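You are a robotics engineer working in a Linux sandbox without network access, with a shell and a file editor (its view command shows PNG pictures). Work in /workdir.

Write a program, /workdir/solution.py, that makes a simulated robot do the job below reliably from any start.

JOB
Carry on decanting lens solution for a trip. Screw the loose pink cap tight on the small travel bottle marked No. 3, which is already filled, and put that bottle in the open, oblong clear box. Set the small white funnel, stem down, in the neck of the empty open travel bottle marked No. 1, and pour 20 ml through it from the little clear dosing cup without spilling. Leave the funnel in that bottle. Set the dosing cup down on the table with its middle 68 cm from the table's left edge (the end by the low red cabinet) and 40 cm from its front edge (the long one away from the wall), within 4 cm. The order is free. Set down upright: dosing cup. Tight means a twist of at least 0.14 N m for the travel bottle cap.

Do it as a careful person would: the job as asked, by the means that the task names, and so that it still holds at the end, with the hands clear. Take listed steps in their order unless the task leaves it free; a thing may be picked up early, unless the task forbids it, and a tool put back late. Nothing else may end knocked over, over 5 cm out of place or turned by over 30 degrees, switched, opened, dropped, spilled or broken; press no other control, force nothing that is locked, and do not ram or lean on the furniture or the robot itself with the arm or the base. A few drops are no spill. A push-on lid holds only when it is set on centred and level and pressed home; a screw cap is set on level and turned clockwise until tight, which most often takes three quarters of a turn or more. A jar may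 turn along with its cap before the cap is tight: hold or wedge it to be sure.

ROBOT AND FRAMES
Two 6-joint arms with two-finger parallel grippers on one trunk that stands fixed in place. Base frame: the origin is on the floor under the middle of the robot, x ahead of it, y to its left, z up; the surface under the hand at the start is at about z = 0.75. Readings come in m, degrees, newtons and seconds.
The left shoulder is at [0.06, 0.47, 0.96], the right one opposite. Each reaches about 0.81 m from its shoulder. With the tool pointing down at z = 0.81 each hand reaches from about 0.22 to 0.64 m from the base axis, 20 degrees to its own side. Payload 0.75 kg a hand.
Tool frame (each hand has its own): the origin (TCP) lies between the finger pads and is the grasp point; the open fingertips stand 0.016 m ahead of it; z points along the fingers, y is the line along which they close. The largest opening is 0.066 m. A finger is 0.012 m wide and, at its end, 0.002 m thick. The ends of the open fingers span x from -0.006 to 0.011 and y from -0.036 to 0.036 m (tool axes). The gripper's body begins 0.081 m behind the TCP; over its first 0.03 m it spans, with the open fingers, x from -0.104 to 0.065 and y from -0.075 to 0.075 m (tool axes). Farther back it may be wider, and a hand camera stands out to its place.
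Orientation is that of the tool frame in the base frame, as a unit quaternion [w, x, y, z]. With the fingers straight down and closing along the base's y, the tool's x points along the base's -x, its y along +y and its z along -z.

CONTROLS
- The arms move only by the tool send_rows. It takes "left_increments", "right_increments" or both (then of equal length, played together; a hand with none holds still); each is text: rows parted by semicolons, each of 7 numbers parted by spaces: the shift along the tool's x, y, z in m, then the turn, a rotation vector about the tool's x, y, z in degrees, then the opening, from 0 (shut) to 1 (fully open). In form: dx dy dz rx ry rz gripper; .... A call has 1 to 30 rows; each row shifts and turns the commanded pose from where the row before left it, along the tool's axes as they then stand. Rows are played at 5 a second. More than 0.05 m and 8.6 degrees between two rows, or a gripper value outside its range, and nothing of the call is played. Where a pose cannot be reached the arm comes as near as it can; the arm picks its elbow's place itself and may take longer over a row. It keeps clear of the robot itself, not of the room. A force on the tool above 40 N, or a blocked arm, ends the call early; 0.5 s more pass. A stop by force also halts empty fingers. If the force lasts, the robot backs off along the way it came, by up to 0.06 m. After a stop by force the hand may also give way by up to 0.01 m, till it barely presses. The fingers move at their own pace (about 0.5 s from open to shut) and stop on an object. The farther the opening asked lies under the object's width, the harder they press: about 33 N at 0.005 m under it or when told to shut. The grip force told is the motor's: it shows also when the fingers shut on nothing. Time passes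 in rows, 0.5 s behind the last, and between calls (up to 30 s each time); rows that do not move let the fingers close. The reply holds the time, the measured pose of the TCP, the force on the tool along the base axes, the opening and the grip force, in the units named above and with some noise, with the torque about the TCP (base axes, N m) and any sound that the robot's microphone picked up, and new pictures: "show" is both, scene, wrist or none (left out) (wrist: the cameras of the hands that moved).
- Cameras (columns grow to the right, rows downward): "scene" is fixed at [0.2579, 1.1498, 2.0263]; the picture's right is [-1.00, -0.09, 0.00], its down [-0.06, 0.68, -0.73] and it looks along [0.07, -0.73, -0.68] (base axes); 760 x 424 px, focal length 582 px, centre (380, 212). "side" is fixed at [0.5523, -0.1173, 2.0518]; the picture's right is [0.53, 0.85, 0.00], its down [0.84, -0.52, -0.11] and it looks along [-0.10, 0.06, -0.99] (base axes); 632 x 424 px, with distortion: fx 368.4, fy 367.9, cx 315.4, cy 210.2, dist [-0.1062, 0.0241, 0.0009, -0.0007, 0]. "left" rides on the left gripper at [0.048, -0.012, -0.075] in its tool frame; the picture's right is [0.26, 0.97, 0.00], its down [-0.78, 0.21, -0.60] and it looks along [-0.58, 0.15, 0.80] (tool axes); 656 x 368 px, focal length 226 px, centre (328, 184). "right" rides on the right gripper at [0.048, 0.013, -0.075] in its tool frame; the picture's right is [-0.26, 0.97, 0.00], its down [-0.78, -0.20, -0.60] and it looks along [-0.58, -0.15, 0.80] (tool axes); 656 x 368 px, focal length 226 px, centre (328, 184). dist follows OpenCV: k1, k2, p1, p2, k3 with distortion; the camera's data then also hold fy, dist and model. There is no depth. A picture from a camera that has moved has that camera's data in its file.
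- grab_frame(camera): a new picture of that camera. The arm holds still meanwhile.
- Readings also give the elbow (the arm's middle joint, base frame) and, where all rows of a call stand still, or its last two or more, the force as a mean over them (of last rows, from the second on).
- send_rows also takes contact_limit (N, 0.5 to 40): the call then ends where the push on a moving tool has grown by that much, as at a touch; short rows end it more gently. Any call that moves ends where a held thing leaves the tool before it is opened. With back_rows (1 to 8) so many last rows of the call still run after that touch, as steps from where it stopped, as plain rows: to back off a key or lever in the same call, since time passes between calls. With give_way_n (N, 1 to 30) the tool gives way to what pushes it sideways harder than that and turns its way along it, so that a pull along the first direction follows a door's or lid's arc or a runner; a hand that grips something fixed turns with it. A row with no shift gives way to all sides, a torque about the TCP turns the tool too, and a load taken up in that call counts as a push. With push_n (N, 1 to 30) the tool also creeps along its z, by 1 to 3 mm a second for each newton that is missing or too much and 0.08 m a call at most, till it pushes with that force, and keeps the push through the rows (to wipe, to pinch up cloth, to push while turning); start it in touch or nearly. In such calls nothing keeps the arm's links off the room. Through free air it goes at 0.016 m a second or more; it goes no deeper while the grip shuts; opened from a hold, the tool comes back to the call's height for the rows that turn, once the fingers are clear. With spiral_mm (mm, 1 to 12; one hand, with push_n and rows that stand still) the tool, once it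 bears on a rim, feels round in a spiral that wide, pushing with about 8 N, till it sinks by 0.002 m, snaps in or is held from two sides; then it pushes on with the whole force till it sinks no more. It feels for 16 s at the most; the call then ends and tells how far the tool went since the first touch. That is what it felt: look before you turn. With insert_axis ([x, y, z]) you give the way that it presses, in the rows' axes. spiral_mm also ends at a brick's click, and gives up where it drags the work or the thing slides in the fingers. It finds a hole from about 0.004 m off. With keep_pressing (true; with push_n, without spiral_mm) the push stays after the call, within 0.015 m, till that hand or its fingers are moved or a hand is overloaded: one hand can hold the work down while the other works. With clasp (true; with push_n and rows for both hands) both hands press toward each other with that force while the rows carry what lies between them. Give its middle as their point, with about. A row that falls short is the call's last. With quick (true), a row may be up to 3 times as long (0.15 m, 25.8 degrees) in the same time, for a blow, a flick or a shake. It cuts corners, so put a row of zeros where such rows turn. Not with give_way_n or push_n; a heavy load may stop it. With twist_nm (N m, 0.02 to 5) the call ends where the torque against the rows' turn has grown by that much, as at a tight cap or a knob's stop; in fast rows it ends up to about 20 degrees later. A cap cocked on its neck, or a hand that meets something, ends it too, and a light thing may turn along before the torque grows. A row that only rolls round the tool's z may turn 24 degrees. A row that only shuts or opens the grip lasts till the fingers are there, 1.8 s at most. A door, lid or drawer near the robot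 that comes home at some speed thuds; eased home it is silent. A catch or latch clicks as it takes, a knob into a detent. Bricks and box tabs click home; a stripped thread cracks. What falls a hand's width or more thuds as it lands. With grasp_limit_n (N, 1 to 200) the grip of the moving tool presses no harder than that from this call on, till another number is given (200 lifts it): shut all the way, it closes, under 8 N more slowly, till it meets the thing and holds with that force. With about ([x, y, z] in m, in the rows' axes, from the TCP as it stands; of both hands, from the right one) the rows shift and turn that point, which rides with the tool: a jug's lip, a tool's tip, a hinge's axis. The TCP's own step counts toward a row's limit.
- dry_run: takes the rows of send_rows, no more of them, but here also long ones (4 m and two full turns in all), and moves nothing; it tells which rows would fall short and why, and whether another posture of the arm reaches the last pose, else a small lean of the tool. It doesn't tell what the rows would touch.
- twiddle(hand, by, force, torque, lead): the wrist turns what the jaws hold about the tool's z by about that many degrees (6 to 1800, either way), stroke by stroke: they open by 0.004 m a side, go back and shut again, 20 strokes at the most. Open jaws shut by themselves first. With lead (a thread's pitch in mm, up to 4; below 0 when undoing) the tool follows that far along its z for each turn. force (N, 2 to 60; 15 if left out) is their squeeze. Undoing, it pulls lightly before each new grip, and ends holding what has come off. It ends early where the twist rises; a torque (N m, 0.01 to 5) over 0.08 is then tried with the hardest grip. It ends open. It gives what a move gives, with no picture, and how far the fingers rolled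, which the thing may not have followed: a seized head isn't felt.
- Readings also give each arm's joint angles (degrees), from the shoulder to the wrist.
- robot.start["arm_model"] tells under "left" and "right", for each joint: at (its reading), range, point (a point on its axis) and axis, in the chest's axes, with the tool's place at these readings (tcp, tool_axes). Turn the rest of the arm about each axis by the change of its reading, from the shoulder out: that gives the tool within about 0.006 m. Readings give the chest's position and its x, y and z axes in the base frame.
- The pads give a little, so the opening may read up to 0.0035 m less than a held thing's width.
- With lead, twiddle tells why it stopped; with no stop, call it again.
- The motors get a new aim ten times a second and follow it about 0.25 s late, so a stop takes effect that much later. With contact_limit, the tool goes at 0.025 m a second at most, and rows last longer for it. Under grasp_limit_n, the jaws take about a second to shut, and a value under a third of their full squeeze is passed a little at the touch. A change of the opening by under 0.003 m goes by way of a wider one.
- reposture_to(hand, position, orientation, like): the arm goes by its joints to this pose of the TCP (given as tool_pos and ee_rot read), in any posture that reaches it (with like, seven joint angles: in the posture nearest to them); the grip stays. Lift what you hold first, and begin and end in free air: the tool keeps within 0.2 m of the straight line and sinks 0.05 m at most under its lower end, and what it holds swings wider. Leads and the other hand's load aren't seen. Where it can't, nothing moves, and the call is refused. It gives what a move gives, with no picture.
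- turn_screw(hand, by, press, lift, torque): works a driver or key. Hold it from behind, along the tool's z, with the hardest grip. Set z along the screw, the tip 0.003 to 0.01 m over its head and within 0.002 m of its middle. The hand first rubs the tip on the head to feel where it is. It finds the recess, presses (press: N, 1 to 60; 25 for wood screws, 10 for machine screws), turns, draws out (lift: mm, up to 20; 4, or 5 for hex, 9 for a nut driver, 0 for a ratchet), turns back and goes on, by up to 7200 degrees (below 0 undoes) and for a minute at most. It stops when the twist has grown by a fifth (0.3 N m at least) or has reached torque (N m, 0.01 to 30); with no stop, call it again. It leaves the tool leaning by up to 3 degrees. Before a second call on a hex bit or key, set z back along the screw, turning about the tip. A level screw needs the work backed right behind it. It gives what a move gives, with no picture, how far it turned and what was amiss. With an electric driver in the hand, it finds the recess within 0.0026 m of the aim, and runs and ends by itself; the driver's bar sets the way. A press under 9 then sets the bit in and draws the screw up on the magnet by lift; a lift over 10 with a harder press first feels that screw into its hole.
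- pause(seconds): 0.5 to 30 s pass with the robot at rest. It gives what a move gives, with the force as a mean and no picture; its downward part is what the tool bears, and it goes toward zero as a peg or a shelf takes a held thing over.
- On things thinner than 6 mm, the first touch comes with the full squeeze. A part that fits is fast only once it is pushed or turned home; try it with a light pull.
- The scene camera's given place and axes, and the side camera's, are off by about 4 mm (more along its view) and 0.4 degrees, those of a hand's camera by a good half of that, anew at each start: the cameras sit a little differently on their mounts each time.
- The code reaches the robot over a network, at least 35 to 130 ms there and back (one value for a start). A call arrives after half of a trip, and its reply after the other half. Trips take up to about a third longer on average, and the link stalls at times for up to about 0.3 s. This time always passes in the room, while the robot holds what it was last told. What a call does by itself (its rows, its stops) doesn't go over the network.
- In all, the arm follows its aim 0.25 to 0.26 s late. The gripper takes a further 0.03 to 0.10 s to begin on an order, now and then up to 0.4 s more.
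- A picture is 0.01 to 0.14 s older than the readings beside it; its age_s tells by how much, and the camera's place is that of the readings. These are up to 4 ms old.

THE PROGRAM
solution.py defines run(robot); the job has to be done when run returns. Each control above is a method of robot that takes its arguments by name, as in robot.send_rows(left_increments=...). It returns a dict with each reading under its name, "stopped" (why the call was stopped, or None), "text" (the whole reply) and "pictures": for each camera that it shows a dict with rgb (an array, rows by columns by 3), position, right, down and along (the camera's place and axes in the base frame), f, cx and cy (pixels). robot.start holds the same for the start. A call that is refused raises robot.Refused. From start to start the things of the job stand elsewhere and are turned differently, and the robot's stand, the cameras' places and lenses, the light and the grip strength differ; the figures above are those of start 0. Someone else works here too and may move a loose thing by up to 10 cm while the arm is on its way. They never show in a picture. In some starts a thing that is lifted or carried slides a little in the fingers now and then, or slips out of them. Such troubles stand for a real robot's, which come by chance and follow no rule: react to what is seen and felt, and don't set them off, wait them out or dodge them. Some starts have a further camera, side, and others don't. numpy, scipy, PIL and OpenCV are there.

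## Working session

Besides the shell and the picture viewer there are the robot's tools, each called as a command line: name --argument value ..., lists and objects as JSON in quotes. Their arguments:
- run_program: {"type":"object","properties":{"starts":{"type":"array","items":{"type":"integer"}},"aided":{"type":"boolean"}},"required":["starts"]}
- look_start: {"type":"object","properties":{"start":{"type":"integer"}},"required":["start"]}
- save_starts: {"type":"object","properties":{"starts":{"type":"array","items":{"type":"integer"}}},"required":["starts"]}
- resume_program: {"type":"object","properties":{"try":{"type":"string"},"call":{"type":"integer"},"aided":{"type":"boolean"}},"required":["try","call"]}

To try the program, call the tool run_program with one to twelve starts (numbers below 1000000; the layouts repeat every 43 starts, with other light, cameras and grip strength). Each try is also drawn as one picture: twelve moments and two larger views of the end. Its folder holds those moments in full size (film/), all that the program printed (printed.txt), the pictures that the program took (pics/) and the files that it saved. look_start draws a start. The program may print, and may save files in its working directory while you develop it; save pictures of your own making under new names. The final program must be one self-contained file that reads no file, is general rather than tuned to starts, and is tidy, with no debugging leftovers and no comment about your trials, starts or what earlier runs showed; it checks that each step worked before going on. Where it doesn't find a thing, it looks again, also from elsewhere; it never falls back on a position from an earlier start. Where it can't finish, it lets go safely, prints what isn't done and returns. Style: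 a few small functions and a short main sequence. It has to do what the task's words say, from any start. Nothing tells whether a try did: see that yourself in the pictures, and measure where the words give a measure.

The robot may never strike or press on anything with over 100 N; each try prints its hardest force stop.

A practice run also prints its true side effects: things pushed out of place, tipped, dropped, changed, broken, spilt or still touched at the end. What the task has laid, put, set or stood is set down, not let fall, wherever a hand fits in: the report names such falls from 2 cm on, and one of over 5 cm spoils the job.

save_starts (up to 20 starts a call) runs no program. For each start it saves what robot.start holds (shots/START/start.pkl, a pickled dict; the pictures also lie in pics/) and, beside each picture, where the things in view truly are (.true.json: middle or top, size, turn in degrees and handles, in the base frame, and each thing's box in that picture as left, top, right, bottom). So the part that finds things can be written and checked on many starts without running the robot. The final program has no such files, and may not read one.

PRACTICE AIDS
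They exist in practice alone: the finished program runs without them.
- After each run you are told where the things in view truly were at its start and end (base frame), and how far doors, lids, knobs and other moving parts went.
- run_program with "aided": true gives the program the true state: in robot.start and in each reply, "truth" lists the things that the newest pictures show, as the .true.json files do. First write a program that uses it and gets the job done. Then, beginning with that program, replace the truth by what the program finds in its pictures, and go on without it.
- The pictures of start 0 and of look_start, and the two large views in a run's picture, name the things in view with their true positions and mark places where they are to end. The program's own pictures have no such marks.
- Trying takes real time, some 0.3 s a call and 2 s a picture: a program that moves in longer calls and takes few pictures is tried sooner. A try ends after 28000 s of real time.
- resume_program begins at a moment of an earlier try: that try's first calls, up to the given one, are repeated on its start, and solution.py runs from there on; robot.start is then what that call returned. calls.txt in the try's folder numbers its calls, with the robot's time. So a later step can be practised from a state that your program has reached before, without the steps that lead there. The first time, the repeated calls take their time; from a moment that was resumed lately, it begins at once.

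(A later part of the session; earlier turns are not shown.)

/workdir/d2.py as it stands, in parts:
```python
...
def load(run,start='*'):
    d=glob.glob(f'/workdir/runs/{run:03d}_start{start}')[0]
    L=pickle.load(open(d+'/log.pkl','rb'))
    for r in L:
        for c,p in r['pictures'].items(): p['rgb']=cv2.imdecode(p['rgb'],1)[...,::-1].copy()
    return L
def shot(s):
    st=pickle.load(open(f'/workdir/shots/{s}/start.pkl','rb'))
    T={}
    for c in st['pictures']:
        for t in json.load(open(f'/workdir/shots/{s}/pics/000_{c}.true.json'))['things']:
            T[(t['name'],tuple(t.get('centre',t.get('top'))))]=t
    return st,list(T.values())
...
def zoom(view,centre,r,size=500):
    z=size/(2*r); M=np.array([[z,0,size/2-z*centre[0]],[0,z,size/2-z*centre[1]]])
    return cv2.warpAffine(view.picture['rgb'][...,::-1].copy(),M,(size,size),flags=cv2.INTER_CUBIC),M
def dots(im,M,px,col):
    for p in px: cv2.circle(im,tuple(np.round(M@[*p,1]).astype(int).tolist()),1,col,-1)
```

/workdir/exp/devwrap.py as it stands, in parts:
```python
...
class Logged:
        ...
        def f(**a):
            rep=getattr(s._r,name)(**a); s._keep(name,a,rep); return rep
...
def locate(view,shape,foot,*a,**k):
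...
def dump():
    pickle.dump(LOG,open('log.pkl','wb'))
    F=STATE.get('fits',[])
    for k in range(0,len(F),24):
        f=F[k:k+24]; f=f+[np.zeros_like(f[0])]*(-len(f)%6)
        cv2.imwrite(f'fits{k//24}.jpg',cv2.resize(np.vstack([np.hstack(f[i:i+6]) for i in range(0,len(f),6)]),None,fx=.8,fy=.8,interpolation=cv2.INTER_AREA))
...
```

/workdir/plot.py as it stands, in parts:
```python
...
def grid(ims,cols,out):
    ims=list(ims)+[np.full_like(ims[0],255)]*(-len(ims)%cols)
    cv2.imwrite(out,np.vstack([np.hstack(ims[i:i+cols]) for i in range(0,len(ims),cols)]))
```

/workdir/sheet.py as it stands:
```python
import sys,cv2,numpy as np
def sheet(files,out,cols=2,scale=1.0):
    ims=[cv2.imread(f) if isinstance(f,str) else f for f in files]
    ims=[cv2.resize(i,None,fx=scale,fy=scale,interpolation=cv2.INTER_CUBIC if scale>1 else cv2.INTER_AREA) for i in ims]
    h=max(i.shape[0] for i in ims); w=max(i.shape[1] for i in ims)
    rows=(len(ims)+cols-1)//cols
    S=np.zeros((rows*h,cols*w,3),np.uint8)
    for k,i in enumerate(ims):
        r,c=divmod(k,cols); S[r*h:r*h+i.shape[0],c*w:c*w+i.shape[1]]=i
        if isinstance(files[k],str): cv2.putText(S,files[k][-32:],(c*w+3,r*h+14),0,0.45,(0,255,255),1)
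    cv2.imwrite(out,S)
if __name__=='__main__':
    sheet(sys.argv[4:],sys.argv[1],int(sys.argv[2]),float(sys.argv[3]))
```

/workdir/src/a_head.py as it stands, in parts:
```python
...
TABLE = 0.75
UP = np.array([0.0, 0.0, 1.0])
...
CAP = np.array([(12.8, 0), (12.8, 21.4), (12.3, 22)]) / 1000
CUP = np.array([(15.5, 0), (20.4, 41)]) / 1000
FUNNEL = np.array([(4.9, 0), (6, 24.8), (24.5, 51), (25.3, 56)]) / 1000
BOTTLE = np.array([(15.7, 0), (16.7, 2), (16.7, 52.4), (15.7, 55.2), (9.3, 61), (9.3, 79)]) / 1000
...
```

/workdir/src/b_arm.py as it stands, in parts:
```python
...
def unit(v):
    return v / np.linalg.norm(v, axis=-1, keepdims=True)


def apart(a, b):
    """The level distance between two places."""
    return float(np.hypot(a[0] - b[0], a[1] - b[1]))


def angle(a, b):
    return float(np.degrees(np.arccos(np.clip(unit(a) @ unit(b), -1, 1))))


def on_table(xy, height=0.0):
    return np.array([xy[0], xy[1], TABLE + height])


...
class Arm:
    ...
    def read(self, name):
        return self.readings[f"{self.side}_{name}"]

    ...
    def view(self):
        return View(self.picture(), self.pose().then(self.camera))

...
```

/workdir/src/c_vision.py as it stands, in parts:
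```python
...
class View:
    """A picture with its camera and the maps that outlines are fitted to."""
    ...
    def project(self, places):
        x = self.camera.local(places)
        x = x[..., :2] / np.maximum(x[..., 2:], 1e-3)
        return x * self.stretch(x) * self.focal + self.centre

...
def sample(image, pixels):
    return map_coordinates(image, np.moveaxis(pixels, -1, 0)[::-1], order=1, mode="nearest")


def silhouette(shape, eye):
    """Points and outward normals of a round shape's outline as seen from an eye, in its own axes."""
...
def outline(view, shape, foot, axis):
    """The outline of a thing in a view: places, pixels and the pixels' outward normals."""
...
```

View /workdir/v/a.png

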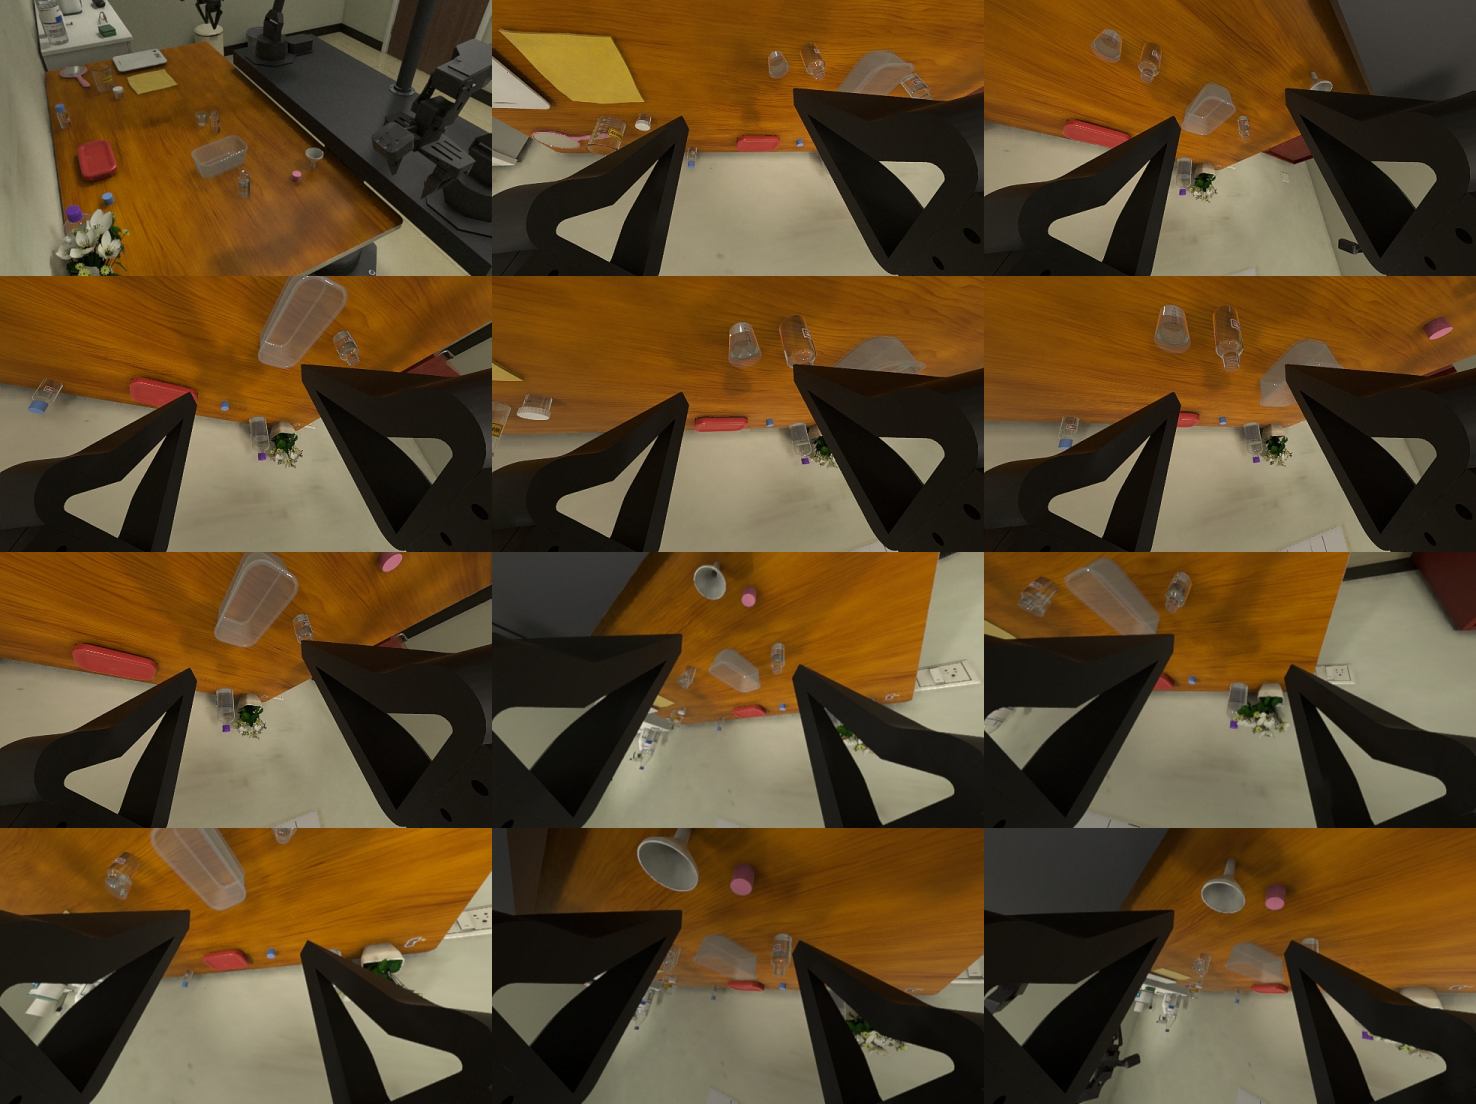

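```bash
cd /workdir && cat > exp/score.py <<'EOF'
def score_spots(view, shape, spots):
    """How well a standing shape suits the edges at each of many spots, and how much of it is in view."""
    scores, seen = np.zeros((2, len(spots)))
    toward = (view.camera.origin - spots) @ [1, 1j, 0]
    rings = np.round(np.abs(toward) / 0.05)
    maps = np.dstack([view.slope, view.free])
    for ring in np.unique(rings):
        these = rings == ring
        points, normals = silhouette(shape, np.array([0.05 * ring, 0, view.camera.origin[2] - TABLE]))
        keep = np.unique(np.round(points / 0.004), axis=0, return_index=True)[1]
        turn = np.exp(1j * np.angle(toward[these]))[:, None]
        points, normals = (np.stack(np.broadcast_arrays((turn * (v @ [1, 1j, 0])).real, (turn * (v @ [1, 1j, 0])).imag,
                                                        v[:, 2]), -1) for v in (points[keep], normals[keep]))
        pixels = view.project(spots[these, None] + points).astype(np.float32)
        found = cv2.remap(maps, pixels, None, cv2.INTER_LINEAR)
        scores[these] = -(found[..., :2] * unit(normals @ view.camera.axes[:, :2])).sum(2).mean(1)
        seen[these] = found[..., 2].mean(1)
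    return scores, seen
EOF
cat > t9.py <<'EOF'
from d2 import *
import time
exec(open('exp/score.py').read())
X,Y=np.arange(0.18,0.74,0.003),np.arange(-0.52,0.42,0.003)
G=np.stack(np.meshgrid(X,Y,[TABLE],indexing='ij'),-1).reshape(-1,3)
SH=dict(cap=CAP,cup=CUP,funnel=FUNNEL,bottle=BOTTLE)
out={}
for s in (0,1,3,4,5,7,11,13,16,23,28,31):
    L=load(17,s); P=[(c,r) for r in L[1:] for c in r['pictures']]
    views=[View(P[0][1]['pictures']['scene'])]+[View(r['pictures']['right']) for c,r in P if c=='right'][:3]+[View(r['pictures']['left']) for c,r in P if c=='left'][:3]
    t0=time.time(); M={}
    for k,sh in SH.items():
        M[k]=[]
        for v in views:
            px=v.project(G+sh[:,1].mean()*UP).astype(np.float32).reshape(len(X),len(Y),2)
            ok=(cv2.remap(v.free,px,None,cv2.INTER_NEAREST)>0).ravel()
            sc,se=np.zeros((2,len(G))); sc[ok],se[ok]=score_spots(v,sh,G[ok])
            M[k].append(np.array([sc,se]).reshape(2,len(X),len(Y)).astype(np.float16))
    out[s]=M; print(s,round(time.time()-t0,1),end='; ',flush=True)
pickle.dump(out,open('maps.pkl','wb'))
EOF
python3 t9.py
cat > t10.py <<'EOF'
from d2 import *
out=pickle.load(open('maps.pkl','rb'))
X,Y=np.arange(0.18,0.74,0.003),np.arange(-0.52,0.42,0.003)
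for s,M in out.items():
    st,T=shot(s); tr=[t for t in T if 'centre' in t]
    line=f'{s:2d} '
    for k in M:
        A=np.array(M[k],np.float32); disc=cv2.getStructuringElement(cv2.MORPH_ELLIPSE,(13,13))
        sc=np.array([cv2.dilate(a[0],disc) for a in A]); se=A[:,1]
        C=cv2.GaussianBlur((sc*se**2).sum(0)/((se**3).sum(0)+0.7),(0,0),2)
        line+=f'| {k}: '
        for n in range(4 if k=='bottle' else 3):
            i,j=np.unravel_index(C.argmax(),C.shape); p=np.array([X[i],Y[j]]); near=min(tr,key=lambda t:apart(t['centre'],p))
            line+='%s%.0f:%.2f '%(near['name'].split()[-1][:3],1e3*apart(near['centre'],p),C[i,j]); cv2.circle(C,(int(j),int(i)),13,0,-1)
    print(line)
EOF
python3 t10.py
```

```text
0 8.5; 1 7.6; 3 7.3; 4 7.6; 5 7.5; 7 7.7; 11 8.0; 13 8.3; 16 7.5; 23 7.4; 28 6.9; 31 7.4;  0 | cap: cap25:0.56 bot8:0.50 fun80:0.44 | cup: bot5:0.56 cup5:0.52 bot8:0.43 | funnel: fun8:0.58 cup11:0.43 bot5:0.40 | bottle: bot9:0.56 bot4:0.49 cup5:0.42 bot35:0.38 
 1 | cap: cap3:0.75 bot22:0.50 box63:0.47 | cup: bot8:0.67 cup8:0.66 box57:0.45 | funnel: fun4:0.67 cup5:0.40 bot3:0.40 | bottle: bot3:0.78 bot4:0.51 cup4:0.42 bot37:0.35 
 3 | cap: cap9:0.72 bot13:0.47 cup42:0.46 | cup: cup1:0.68 bot9:0.57 bot7:0.48 | funnel: fun3:0.65 bot8:0.38 bot7:0.38 | bottle: bot1:0.54 cup6:0.42 bot12:0.41 cap13:0.35 
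 4 | cap: cap5:0.60 bot8:0.50 cup61:0.49 | cup: cup13:0.71 bot1:0.63 cup320:0.55 | funnel: fun3:0.75 cup309:0.48 cup6:0.45 | bottle: bot2:0.74 cup12:0.49 bot5:0.43 cup320:0.42 
 5 | cap: cap15:0.60 bot13:0.55 bot21:0.53 | cup: cup2:0.72 bot13:0.65 bot13:0.46 | funnel: fun7:0.57 cup5:0.49 bot7:0.42 | bottle: bot13:0.63 cup4:0.52 bot26:0.42 bot13:0.41 
 7 | cap: cap11:0.52 bot13:0.47 cup17:0.46 | cup: bot1:0.63 cup4:0.58 bot6:0.49 | funnel: fun1:0.57 bot4:0.43 fun40:0.39 | bottle: bot2:0.64 bot4:0.54 cup5:0.44 bot41:0.37 
11 | cap: cap9:0.60 cup5:0.53 bot9:0.51 | cup: cup18:0.64 bot5:0.61 bot16:0.59 | funnel: fun14:0.59 bot17:0.44 bot6:0.38 | bottle: bot10:0.63 bot18:0.58 cup12:0.40 bot24:0.37 
13 | cap: cap8:0.73 cup11:0.54 bot22:0.51 | cup: cup15:0.68 bot11:0.64 cup55:0.49 | funnel: fun5:0.70 bot7:0.40 box50:0.39 | bottle: bot8:0.72 cup16:0.42 box66:0.40 bot4:0.40 
16 | cap: cap6:0.76 fun38:0.51 bot16:0.50 | cup: bot13:0.61 bot13:0.50 cup45:0.48 | funnel: fun14:0.59 bot14:0.42 fun53:0.41 | bottle: bot13:0.62 bot12:0.47 bot40:0.39 cup13:0.37 
23 | cap: cap12:0.60 bot6:0.44 cup11:0.42 | cup: cup20:0.63 bot13:0.60 cup399:0.51 | funnel: fun14:0.66 cup20:0.40 box57:0.39 | bottle: bot13:0.65 cup20:0.47 cup395:0.46 bot52:0.45 
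28 | cap: cap13:0.66 bot11:0.51 bot23:0.48 | cup: cup4:0.71 bot9:0.62 bot10:0.44 | funnel: fun11:0.63 bot7:0.38 bot3:0.37 | bottle: bot3:0.58 bot7:0.49 cup8:0.49 bot39:0.40 
31 | cap: cap7:0.69 cup1:0.50 bot24:0.48 | cup: bot5:0.66 cup16:0.61 cup52:0.50 | funnel: fun8:0.69 bot9:0.40 box66:0.39 | bottle: bot6:0.75 bot13:0.48 bot36:0.43 box62:0.42 
```

```bash
cd /workdir && cat > t11.py <<'EOF'
from d2 import *
import time
SH=dict(cap=CAP,cup=CUP,funnel=FUNNEL,bottle=BOTTLE)
NAMES=dict(cap=('travel bottle cap',0),b3=('travel bottle',0),b1=('travel bottle',1),funnel=('small funnel',0),cup=('dosing cup',0),box=('travel box',0))
ims=[]
def tint(v,f,lo,hi,r=0.009):
    side=unit(np.cross(f.axis,v.camera.origin-f.foot))
    P=np.array([f.foot+h*f.axis+a*side for h in np.linspace(lo,hi,6) for a in np.linspace(-r,r,7)])
    Q=np.array([f.foot+h*f.axis+a*side for h in np.linspace(lo,hi,6) for a in (-0.03,-0.025,0.025,0.03)])
    g=lambda P:np.array([sample(v.rgb[...,c],v.project(P)) for c in range(3)]).T
    return g(P),g(Q)
for s in (0,1,3,4,5,7,11,13,16,23,28,31):
    L=load(17,s); P=[(c,r) for r in L[1:] for c in r['pictures']]; T=shot(s)[1]
    R=[r for c,r in P if c=='right'][3:5]; Lf=[r for c,r in P if c=='left'][3:6]; line=f'{s:2d} '
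    for n,r,side in zip(('cup','b1','cap','funnel','b3'),R+Lf,['right']*2+['left']*3):
        v=View(r['pictures'][side]); c=[t for t in L[0]['truth'] if t['name']==NAMES[n][0]][NAMES[n][1]]['centre']
        fits={k:locate(v,sh,on_table(c),span=0.03,lean=3) for k,sh in SH.items()}
        k=n if n in SH else 'bottle'; f=fits[k]; other=max((g.score,kk) for kk,g in fits.items() if kk!=k)
        line+='| %s %.2f (%s %.2f) '%(n,f.score,other[1][:3],other[0])
        if k=='bottle':
            a,b=tint(v,f,0.003,0.02); line+='B/R %.2f/%.2f '%(np.median(a[:,2]/a[:,0]),np.median(b[:,2]/b[:,0]))
            im,M=zoom(v,v.project(f.foot+0.04*f.axis),50,200); dots(im,M,outline(v,BOTTLE,f.foot,f.axis)[1][::3],(0,255,0)); ims.append(im)
    print(line)
from plot import grid
grid(ims,8,'v/a.png')
EOF
python3 t11.py
```

```text
 0 | cup 0.78 (cap 0.46) | b1 0.61 (cup 0.29) B/R 0.27/0.08 | cap 0.85 (bot 0.41) | funnel 0.89 (cup 0.36) | b3 0.73 (cup 0.48) B/R 0.67/0.04 
 1 | cup 0.82 (cap 0.43) | b1 0.73 (cap 0.35) B/R 0.29/0.07 | cap 0.84 (bot 0.43) | funnel 0.88 (cup 0.31) | b3 0.78 (cup 0.49) B/R 0.69/0.05 
 3 | cup 0.79 (cap 0.52) | b1 0.38 (cup 0.39) B/R 0.23/0.07 | cap 0.79 (bot 0.40) | funnel 0.85 (cap 0.28) | b3 0.75 (cup 0.43) B/R 0.71/0.07 
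 4 | cup 0.80 (cap 0.44) | b1 0.75 (cup 0.36) B/R 0.21/0.04 | cap 0.81 (bot 0.41) | funnel 0.86 (cap 0.30) | b3 0.75 (cup 0.42) B/R 0.48/0.02 
 5 | cup 0.79 (cap 0.42) | b1 0.67 (cup 0.34) B/R 0.24/0.06 | cap 0.85 (bot 0.27) | funnel 0.87 (cap 0.31) | b3 0.78 (cup 0.45) B/R 0.60/0.06 
 7 | cup 0.82 (bot 0.32) | b1 0.70 (cup 0.43) B/R 0.53/0.07 | cap 0.78 (bot 0.36) | funnel 0.84 (bot 0.45) | b3 0.66 (cup 0.40) B/R 0.55/0.05 
11 | cup 0.88 (bot 0.38) | b1 0.76 (cup 0.43) B/R 0.22/0.05 | cap 0.81 (bot 0.39) | funnel 0.83 (cup 0.29) | b3 0.76 (cup 0.43) B/R 0.59/0.04 
13 | cup 0.80 (cap 0.44) | b1 0.71 (cup 0.39) B/R 0.23/0.06 | cap 0.81 (bot 0.40) | funnel 0.82 (cap 0.29) | b3 0.78 (cup 0.42) B/R 0.47/0.03 
16 | cup 0.77 (bot 0.36) | b1 0.62 (cup 0.37) B/R 0.63/0.05 | cap 0.82 (bot 0.43) | funnel 0.69 (cap 0.32) | b3 0.71 (cup 0.40) B/R 0.64/0.05 
23 | cup 0.81 (cap 0.47) | b1 0.64 (cup 0.84) B/R 0.20/0.04 | cap 0.85 (bot 0.39) | funnel 0.89 (cap 0.29) | b3 0.39 (cap 0.54) B/R 0.55/0.06 
28 | cup 0.85 (cap 0.50) | b1 0.72 (cup 0.47) B/R 0.53/0.08 | cap 0.81 (bot 0.39) | funnel 0.86 (cap 0.29) | b3 0.71 (cup 0.50) B/R 0.65/0.03 
31 | cup 0.77 (cap 0.41) | b1 0.70 (cup 0.33) B/R 0.22/0.05 | cap 0.84 (bot 0.41) | funnel 0.88 (cup 0.34) | b3 0.78 (cup 0.44) B/R 0.42/0.03 
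```

View /workdir/v/a.png

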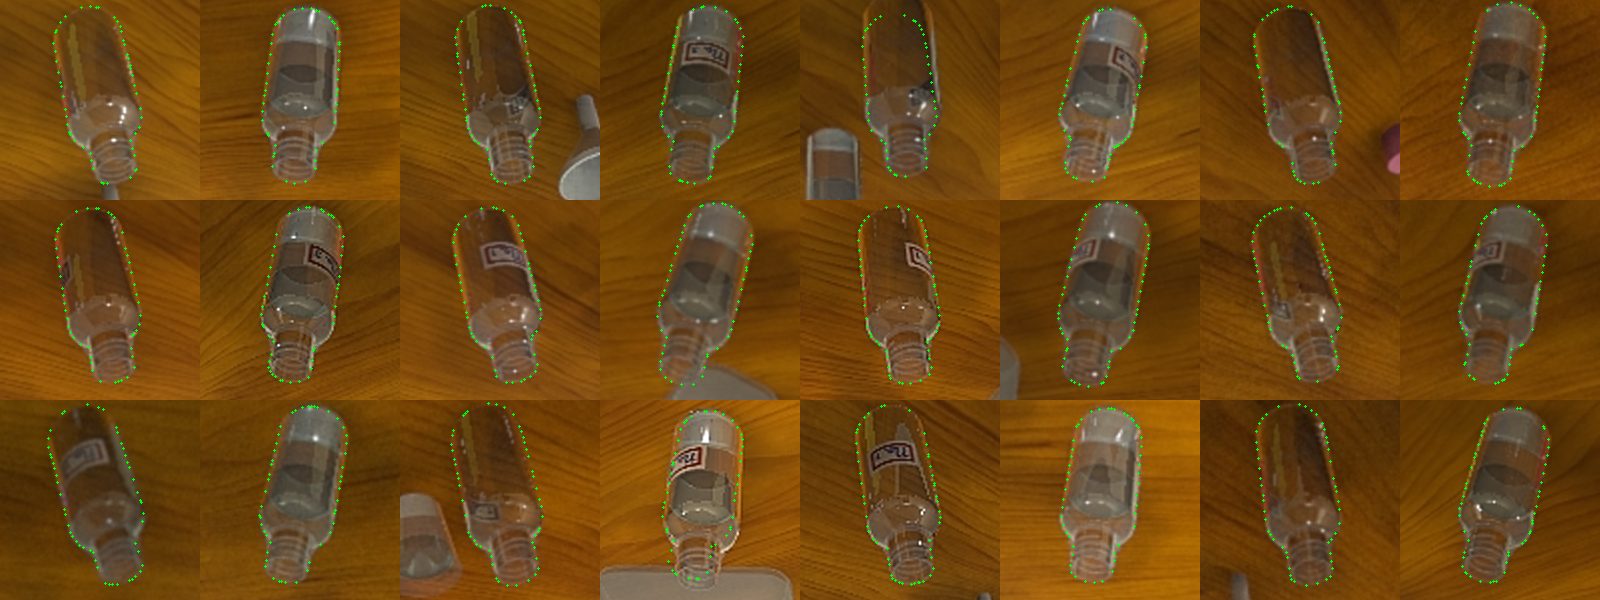

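```bash
cd /workdir; ls; ls src exp; wc -l src/* exp/*; cat build.py
```

```text
build.py
cal.py
cal2.py
crops.py
d2.py
dev.py
exp
maps.pkl
obs2.pkl
pics
plot.py
prof.py
runs
sheet.py
shots
solution.py
src
start0
state.py
summ.py
t1.py
t10.py
t11.py
t2.py
t3.py
t4.py
t5.py
t6.py
t7.py
t8.py
t9.py
tips.py
v
wood.py
exp:
arm1.py
common.py
devwrap.py
e1.py
e10.py
e2.py
e3.py
e4.py
e5.py
e6.py
e7.py
e8.py
e9.py
fit0.py
fit1.py
kin.py
lib0.py
score.py
state.py

src:
a_head.py
b_arm.py
c_vision.py
d_world.py
   29 src/a_head.py
  218 src/b_arm.py
  166 src/c_vision.py
   63 src/d_world.py
   39 exp/arm1.py
   17 exp/common.py
   63 exp/devwrap.py
   26 exp/e1.py
   13 exp/e10.py
   18 exp/e2.py
   40 exp/e3.py
   12 exp/e4.py
   27 exp/e5.py
    8 exp/e6.py
   38 exp/e7.py
   15 exp/e8.py
   22 exp/e9.py
   76 exp/fit0.py
   54 exp/fit1.py
   17 exp/kin.py
   46 exp/lib0.py
   18 exp/score.py
    1 exp/state.py
 1026 total
import sys,glob
parts=sorted(glob.glob('/workdir/src/*.py'))
args=sys.argv[1:]
s='\n\n'.join(open(p).read().rstrip()+'\n' for p in parts)
for a in args:
    if a!='final': s+='\n\n'+open(f'/workdir/exp/{a}.py').read()
if 'final' not in args: s+=open('/workdir/exp/devwrap.py').read()
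compile(s,'solution.py','exec')
open('/workdir/solution.py','w').write(s); print(len(s.splitlines()),'lines')
```

```bash
cd /workdir; cat src/a_head.py src/b_arm.py
```

```text
"""Cap and pack the filled travel bottle, fill the empty one through the funnel, park the cup.

The wood has almost no blue in it, so clear, white and pink things stand out in the blue
channel, and their outlines are fitted there. Every sighting also calibrates the joint
readings, so that the hands go where the cameras see things. Lengths are in m, angles in degrees.
"""
from collections import namedtuple

import cv2
import numpy as np
from scipy.ndimage import map_coordinates
from scipy.optimize import least_squares
from scipy.spatial.transform import Rotation

TABLE = 0.75
UP = np.array([0.0, 0.0, 1.0])
ORIGIN = np.zeros(3)

# Outlines of the round things as (radius, height), from the foot up.
CAP = np.array([(12.8, 0), (12.8, 21.4), (12.3, 22)]) / 1000
CUP = np.array([(15.5, 0), (20.4, 41)]) / 1000
FUNNEL = np.array([(4.9, 0), (6, 24.8), (24.5, 51), (25.3, 56)]) / 1000
BOTTLE = np.array([(15.7, 0), (16.7, 2), (16.7, 52.4), (15.7, 55.2), (9.3, 61), (9.3, 79)]) / 1000


class Trouble(Exception):
    """A step did not work out."""


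# ---------------------------------------------------------------- geometry

def about_y(degrees):
    c, s = np.cos(np.radians(degrees)), np.sin(np.radians(degrees))
    return np.array([[c, 0, s], [0, 1, 0], [-s, 0, c]])


def about_z(degrees):
    c, s = np.cos(np.radians(degrees)), np.sin(np.radians(degrees))
    return np.array([[c, -s, 0], [s, c, 0], [0, 0, 1]])


def unit(v):
    return v / np.linalg.norm(v, axis=-1, keepdims=True)


def apart(a, b):
    """The level distance between two places."""
    return float(np.hypot(a[0] - b[0], a[1] - b[1]))


def angle(a, b):
    return float(np.degrees(np.arccos(np.clip(unit(a) @ unit(b), -1, 1))))


def on_table(xy, height=0.0):
    return np.array([xy[0], xy[1], TABLE + height])


class Pose(namedtuple("Pose", "origin axes")):
    def place(self, local):
        return self.origin + np.asarray(local) @ self.axes.T

    def local(self, place):
        return (np.asarray(place) - self.origin) @ self.axes

    def then(self, other):
        return Pose(self.place(other.origin), self.axes @ other.axes)

    def to(self, other):
        """The other pose as seen from this one."""
        return Pose(self.local(other.origin), self.axes.T @ other.axes)


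def given_camera(picture):
    return Pose(np.array(picture["position"]), np.transpose([picture[k] for k in ("right", "down", "along")]))


# ---------------------------------------------------------------- arms

UPPER_ARM, FOREARM, HAND = np.array([0.06, 0.0, 0.3]), 0.3, 0.1997
JOINT_LOW = np.array([-170, -100, 32, -170, -100, -172])
JOINT_HIGH = np.array([170, 67, 172, 170, 120, 172])
JOINT_DOUBT = np.array([1.2, 1.5, 1.5, 3.5, 2.5, 3.0])  # how far the readings may be off
LEAD_RISING = np.array([0.07, -0.25, 0.05, 0, 0.1, 0])  # how far a joint's aim has to lead it
LEAD_FALLING = np.array([-0.07, -1.6, -0.7, 0, -0.3, 0])


def leaning(tilt, roll=0.0):
    """The vertical in the axes of a tool that leans outward from straight down and is rolled."""
    return (about_y(180 - tilt) @ about_z(roll))[2]


class Arm:
    """One arm. Its joints are heading, shoulder, elbow, forearm roll, wrist and tool roll."""

    def __init__(self, robot, side, readings):
        self.robot, self.side, self.readings = robot, side, readings
        self.shoulder = np.array([0.06, 0.47 if side == "left" else -0.47, 0.96])
        self.offsets = np.zeros(6)  # true joint angles less their readings
        self.camera = self.read_pose().to(given_camera(readings["pictures"][side]))  # in tool axes
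        self.aim = self.joints()
        self.opening = 1.0
        self.synced = False

    def read(self, name):
        return self.readings[f"{self.side}_{name}"]

    def chain(self, q):
        fore = about_z(q[0]) @ about_y(q[1] + q[2])
        axes = fore @ about_z(q[3]) @ about_y(q[4]) @ about_z(q[5])
        elbow = self.shoulder + about_z(q[0]) @ about_y(q[1]) @ UPPER_ARM
        return Pose(elbow + FOREARM * fore[:, 2] + HAND * axes[:, 2], axes)

    def read_pose(self):
        axes = Rotation.from_quat(np.roll(self.read("ee_rot"), -1)).as_matrix()
        return Pose(np.array(self.read("tool_pos")), axes)

    def joints(self):
        """The joint readings, sharpened with the finer reading of the tool's place."""
        q = np.delete(self.read("joint angles"), 2) * ([-1, 1, 1, -1, 1, -1] if self.side == "left" else 1)
        at = self.chain(q).origin
        slopes = np.array([self.chain(q + step).origin - at for step in np.eye(6)]).T
        return q + np.linalg.lstsq(slopes, self.read("tool_pos") - at, rcond=None)[0]

    def pose(self):
        """Where the tool truly is."""
        return self.chain(self.joints() + self.offsets)

    def posture(self, place, up, point=ORIGIN, roll=None):
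        """Joint readings that bring a point of the tool to a place with its direction `up` vertical.

        With `roll` the last joint is set and the forearm levels the tool. Without it the forearm
        stays unrolled, which lets the wrist pass through straight. None if it is out of reach.
        """
        tilt = angle(up, -UP)
        if roll is None and tilt < 12:
            roll = self.aim[5]
        q = np.zeros(6)
        q[0] = np.degrees(np.arctan2(*(place - self.shoulder)[1::-1]))
        q[5] = np.degrees(np.arctan2(up[1], -up[0])) if roll is None else roll
        axes = about_z(q[0]) @ about_y(180 - tilt) @ about_z(q[5])
        wrist = place - axes @ (point + HAND * UP) - self.shoulder
        span = min(np.linalg.norm(wrist), 0.595)
        bend = np.degrees(np.arccos(span / 0.606))
        q[1:3] = angle(wrist, UP) - bend - 11, 2 * bend + 11
        q[4] = 180 - tilt - q[1] - q[2]
        free = [0, 1, 2, 4, 5] if roll is None else [0, 1, 2, 3, 4]

        def miss(q):
            tool = self.chain(q + self.offsets)
            return np.r_[tool.place(point) - place, 0.2 * (tool.axes @ up - UP)]

        for _ in range(12):
            error = miss(q)
            if np.linalg.norm(error) < 1e-5:
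                return q if np.all((JOINT_LOW < q) & (q < JOINT_HIGH)) else None
            slopes = np.array([miss(q + 0.01 * np.eye(6)[j]) - error for j in free]).T / 0.01
            q[free] -= np.clip(np.linalg.lstsq(slopes, error, rcond=None)[0], -15, 15)
        return None

    def call(self, control, **arguments):
        reply = getattr(self.robot, control)(**arguments)
        self.readings.update(reply)
        if reply["stopped"] or "short" in reply["text"] or "push_n" in arguments or control == "twiddle":
            self.aim, self.synced = self.joints(), False
        return reply

    def rows(self, steps, **options):
        """Play steps given as shift and turn in tool axes."""
        text = "; ".join(" ".join(f"{v:.6f}" for v in (*step, self.opening)) for step in steps)
        return self.call("send_rows", **{f"{self.side}_increments": text}, **options)

    def sync(self):
        """Make the robot's own aim known again by naming it outright."""
        goal = self.aim * [1, 1, 1, abs(self.aim[3]) > 1.5, 1, 1]
        tool = self.chain(goal)
        like = np.insert(goal * ([-1, 1, 1, -1, 1, -1] if self.side == "left" else 1), 2, 0)
        self.call("reposture_to", hand=self.side, position=tool.origin.tolist(), like=like.tolist(),
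                  orientation=np.roll(Rotation.from_matrix(tool.axes).as_quat(), 1).tolist())
        self.aim, self.synced = goal, True

    def step(self, start, end):
        """The row that leads from one posture to another."""
        step = self.chain(start).to(self.chain(end))
        return np.r_[step.origin, Rotation.from_matrix(step.axes).as_rotvec(degrees=True)]

    def follow(self, aims, speed):
        """Lead the aim through joint positions, starting and ending softly."""
        aims = np.vstack([self.aim, *(np.linspace(p, q, 2 + int(np.abs(p - q).max() / 8))[1:]
                                      for p, q in zip([self.aim, *aims], aims))])
        lengths = [max(*np.linalg.norm(self.step(p, q).reshape(2, 3), axis=1) * [1, 0.0065], 0.006 * np.abs(p - q).max())
                   for p, q in zip(aims, aims[1:])]
        marks = np.r_[0, np.cumsum(np.add(lengths, 1e-6))]
        ends = np.linspace(0, marks[-1], 2 + int(marks[-1] / (3.8 * speed)))
        for start, end in zip(ends, ends[1:]):
            t = np.linspace(0, 1, 2 + int(1.5 * (end - start) / (0.2 * speed)))[1:]
            steps = []
            for mark in start + (end - start) * t * t * (3 - 2 * t):
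                q = np.array([np.interp(mark, marks, column) for column in aims.T])
                if abs(q[4]) < 2 and mark < marks[-1]:
                    q[4] = np.copysign(2, q[4])  # the robot's own solver sticks at a straight wrist
                steps.append(self.step(self.aim, q))
                self.aim = q
            reply = self.rows(steps + [np.zeros(6)])
            if reply["stopped"] or "short" in reply["text"]:
                raise Trouble(f"the {self.side} arm was held up: {reply['stopped'] or 'out of reach'}")

    def glide(self, postures, speed=0.15):
        """Go through postures, aiming as far ahead of each joint as its friction needs."""
        now = self.joints()
        lag, aims = self.aim - now, []
        for goal in postures:
            lag = np.where(goal > now + 0.05, np.maximum(lag, LEAD_RISING), lag)
            lag = np.where(goal < now - 0.05, np.minimum(lag, LEAD_FALLING), lag)
            aims.append(goal + lag * [1, 1, 1, 0, 1, 0])
            now = goal
        self.follow(aims, speed)

    def go(self, place, up, point=ORIGIN, roll=None, speed=0.15, within=0.003):
        """Bring a point of the tool to a place along a straight line, and correct what is left."""
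        tool = self.pose()
        start, start_up, start_roll = tool.place(point), tool.axes[2], self.aim[5]
        count = int(np.ceil(np.linalg.norm(place - start) / 0.03))
        goal = self.posture(place, up, point, roll)
        if goal is None:
            raise Trouble(f"the {self.side} arm cannot reach {np.round(place, 2)}")
        way = [self.posture(start + t * (place - start), unit(start_up + t * (up - start_up)), point,
                            None if roll is None else start_roll + t * (roll - start_roll))
               for t in np.arange(1, count) / count] if angle(up, start_up) < 5 else []
        self.glide([q for q in way if q is not None] + [goal], speed)
        for _ in range(8):
            if np.linalg.norm((self.pose().place(point) - place) * [1, 1, 0.6]) < within:
                break
            self.glide([goal], speed)

    def picture(self):
        return self.rows([np.zeros(6)], show="wrist")["pictures"][self.side]

    def view(self):
        return View(self.picture(), self.pose().then(self.camera))

    def grip(self, width, force=None):
        """Open the fingers to a width, or shut them with a force."""
        self.opening = min(width / 0.066, 1.0)
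        self.rows([np.zeros(6)] * 3, **({"grasp_limit_n": force} if force else {}))
```

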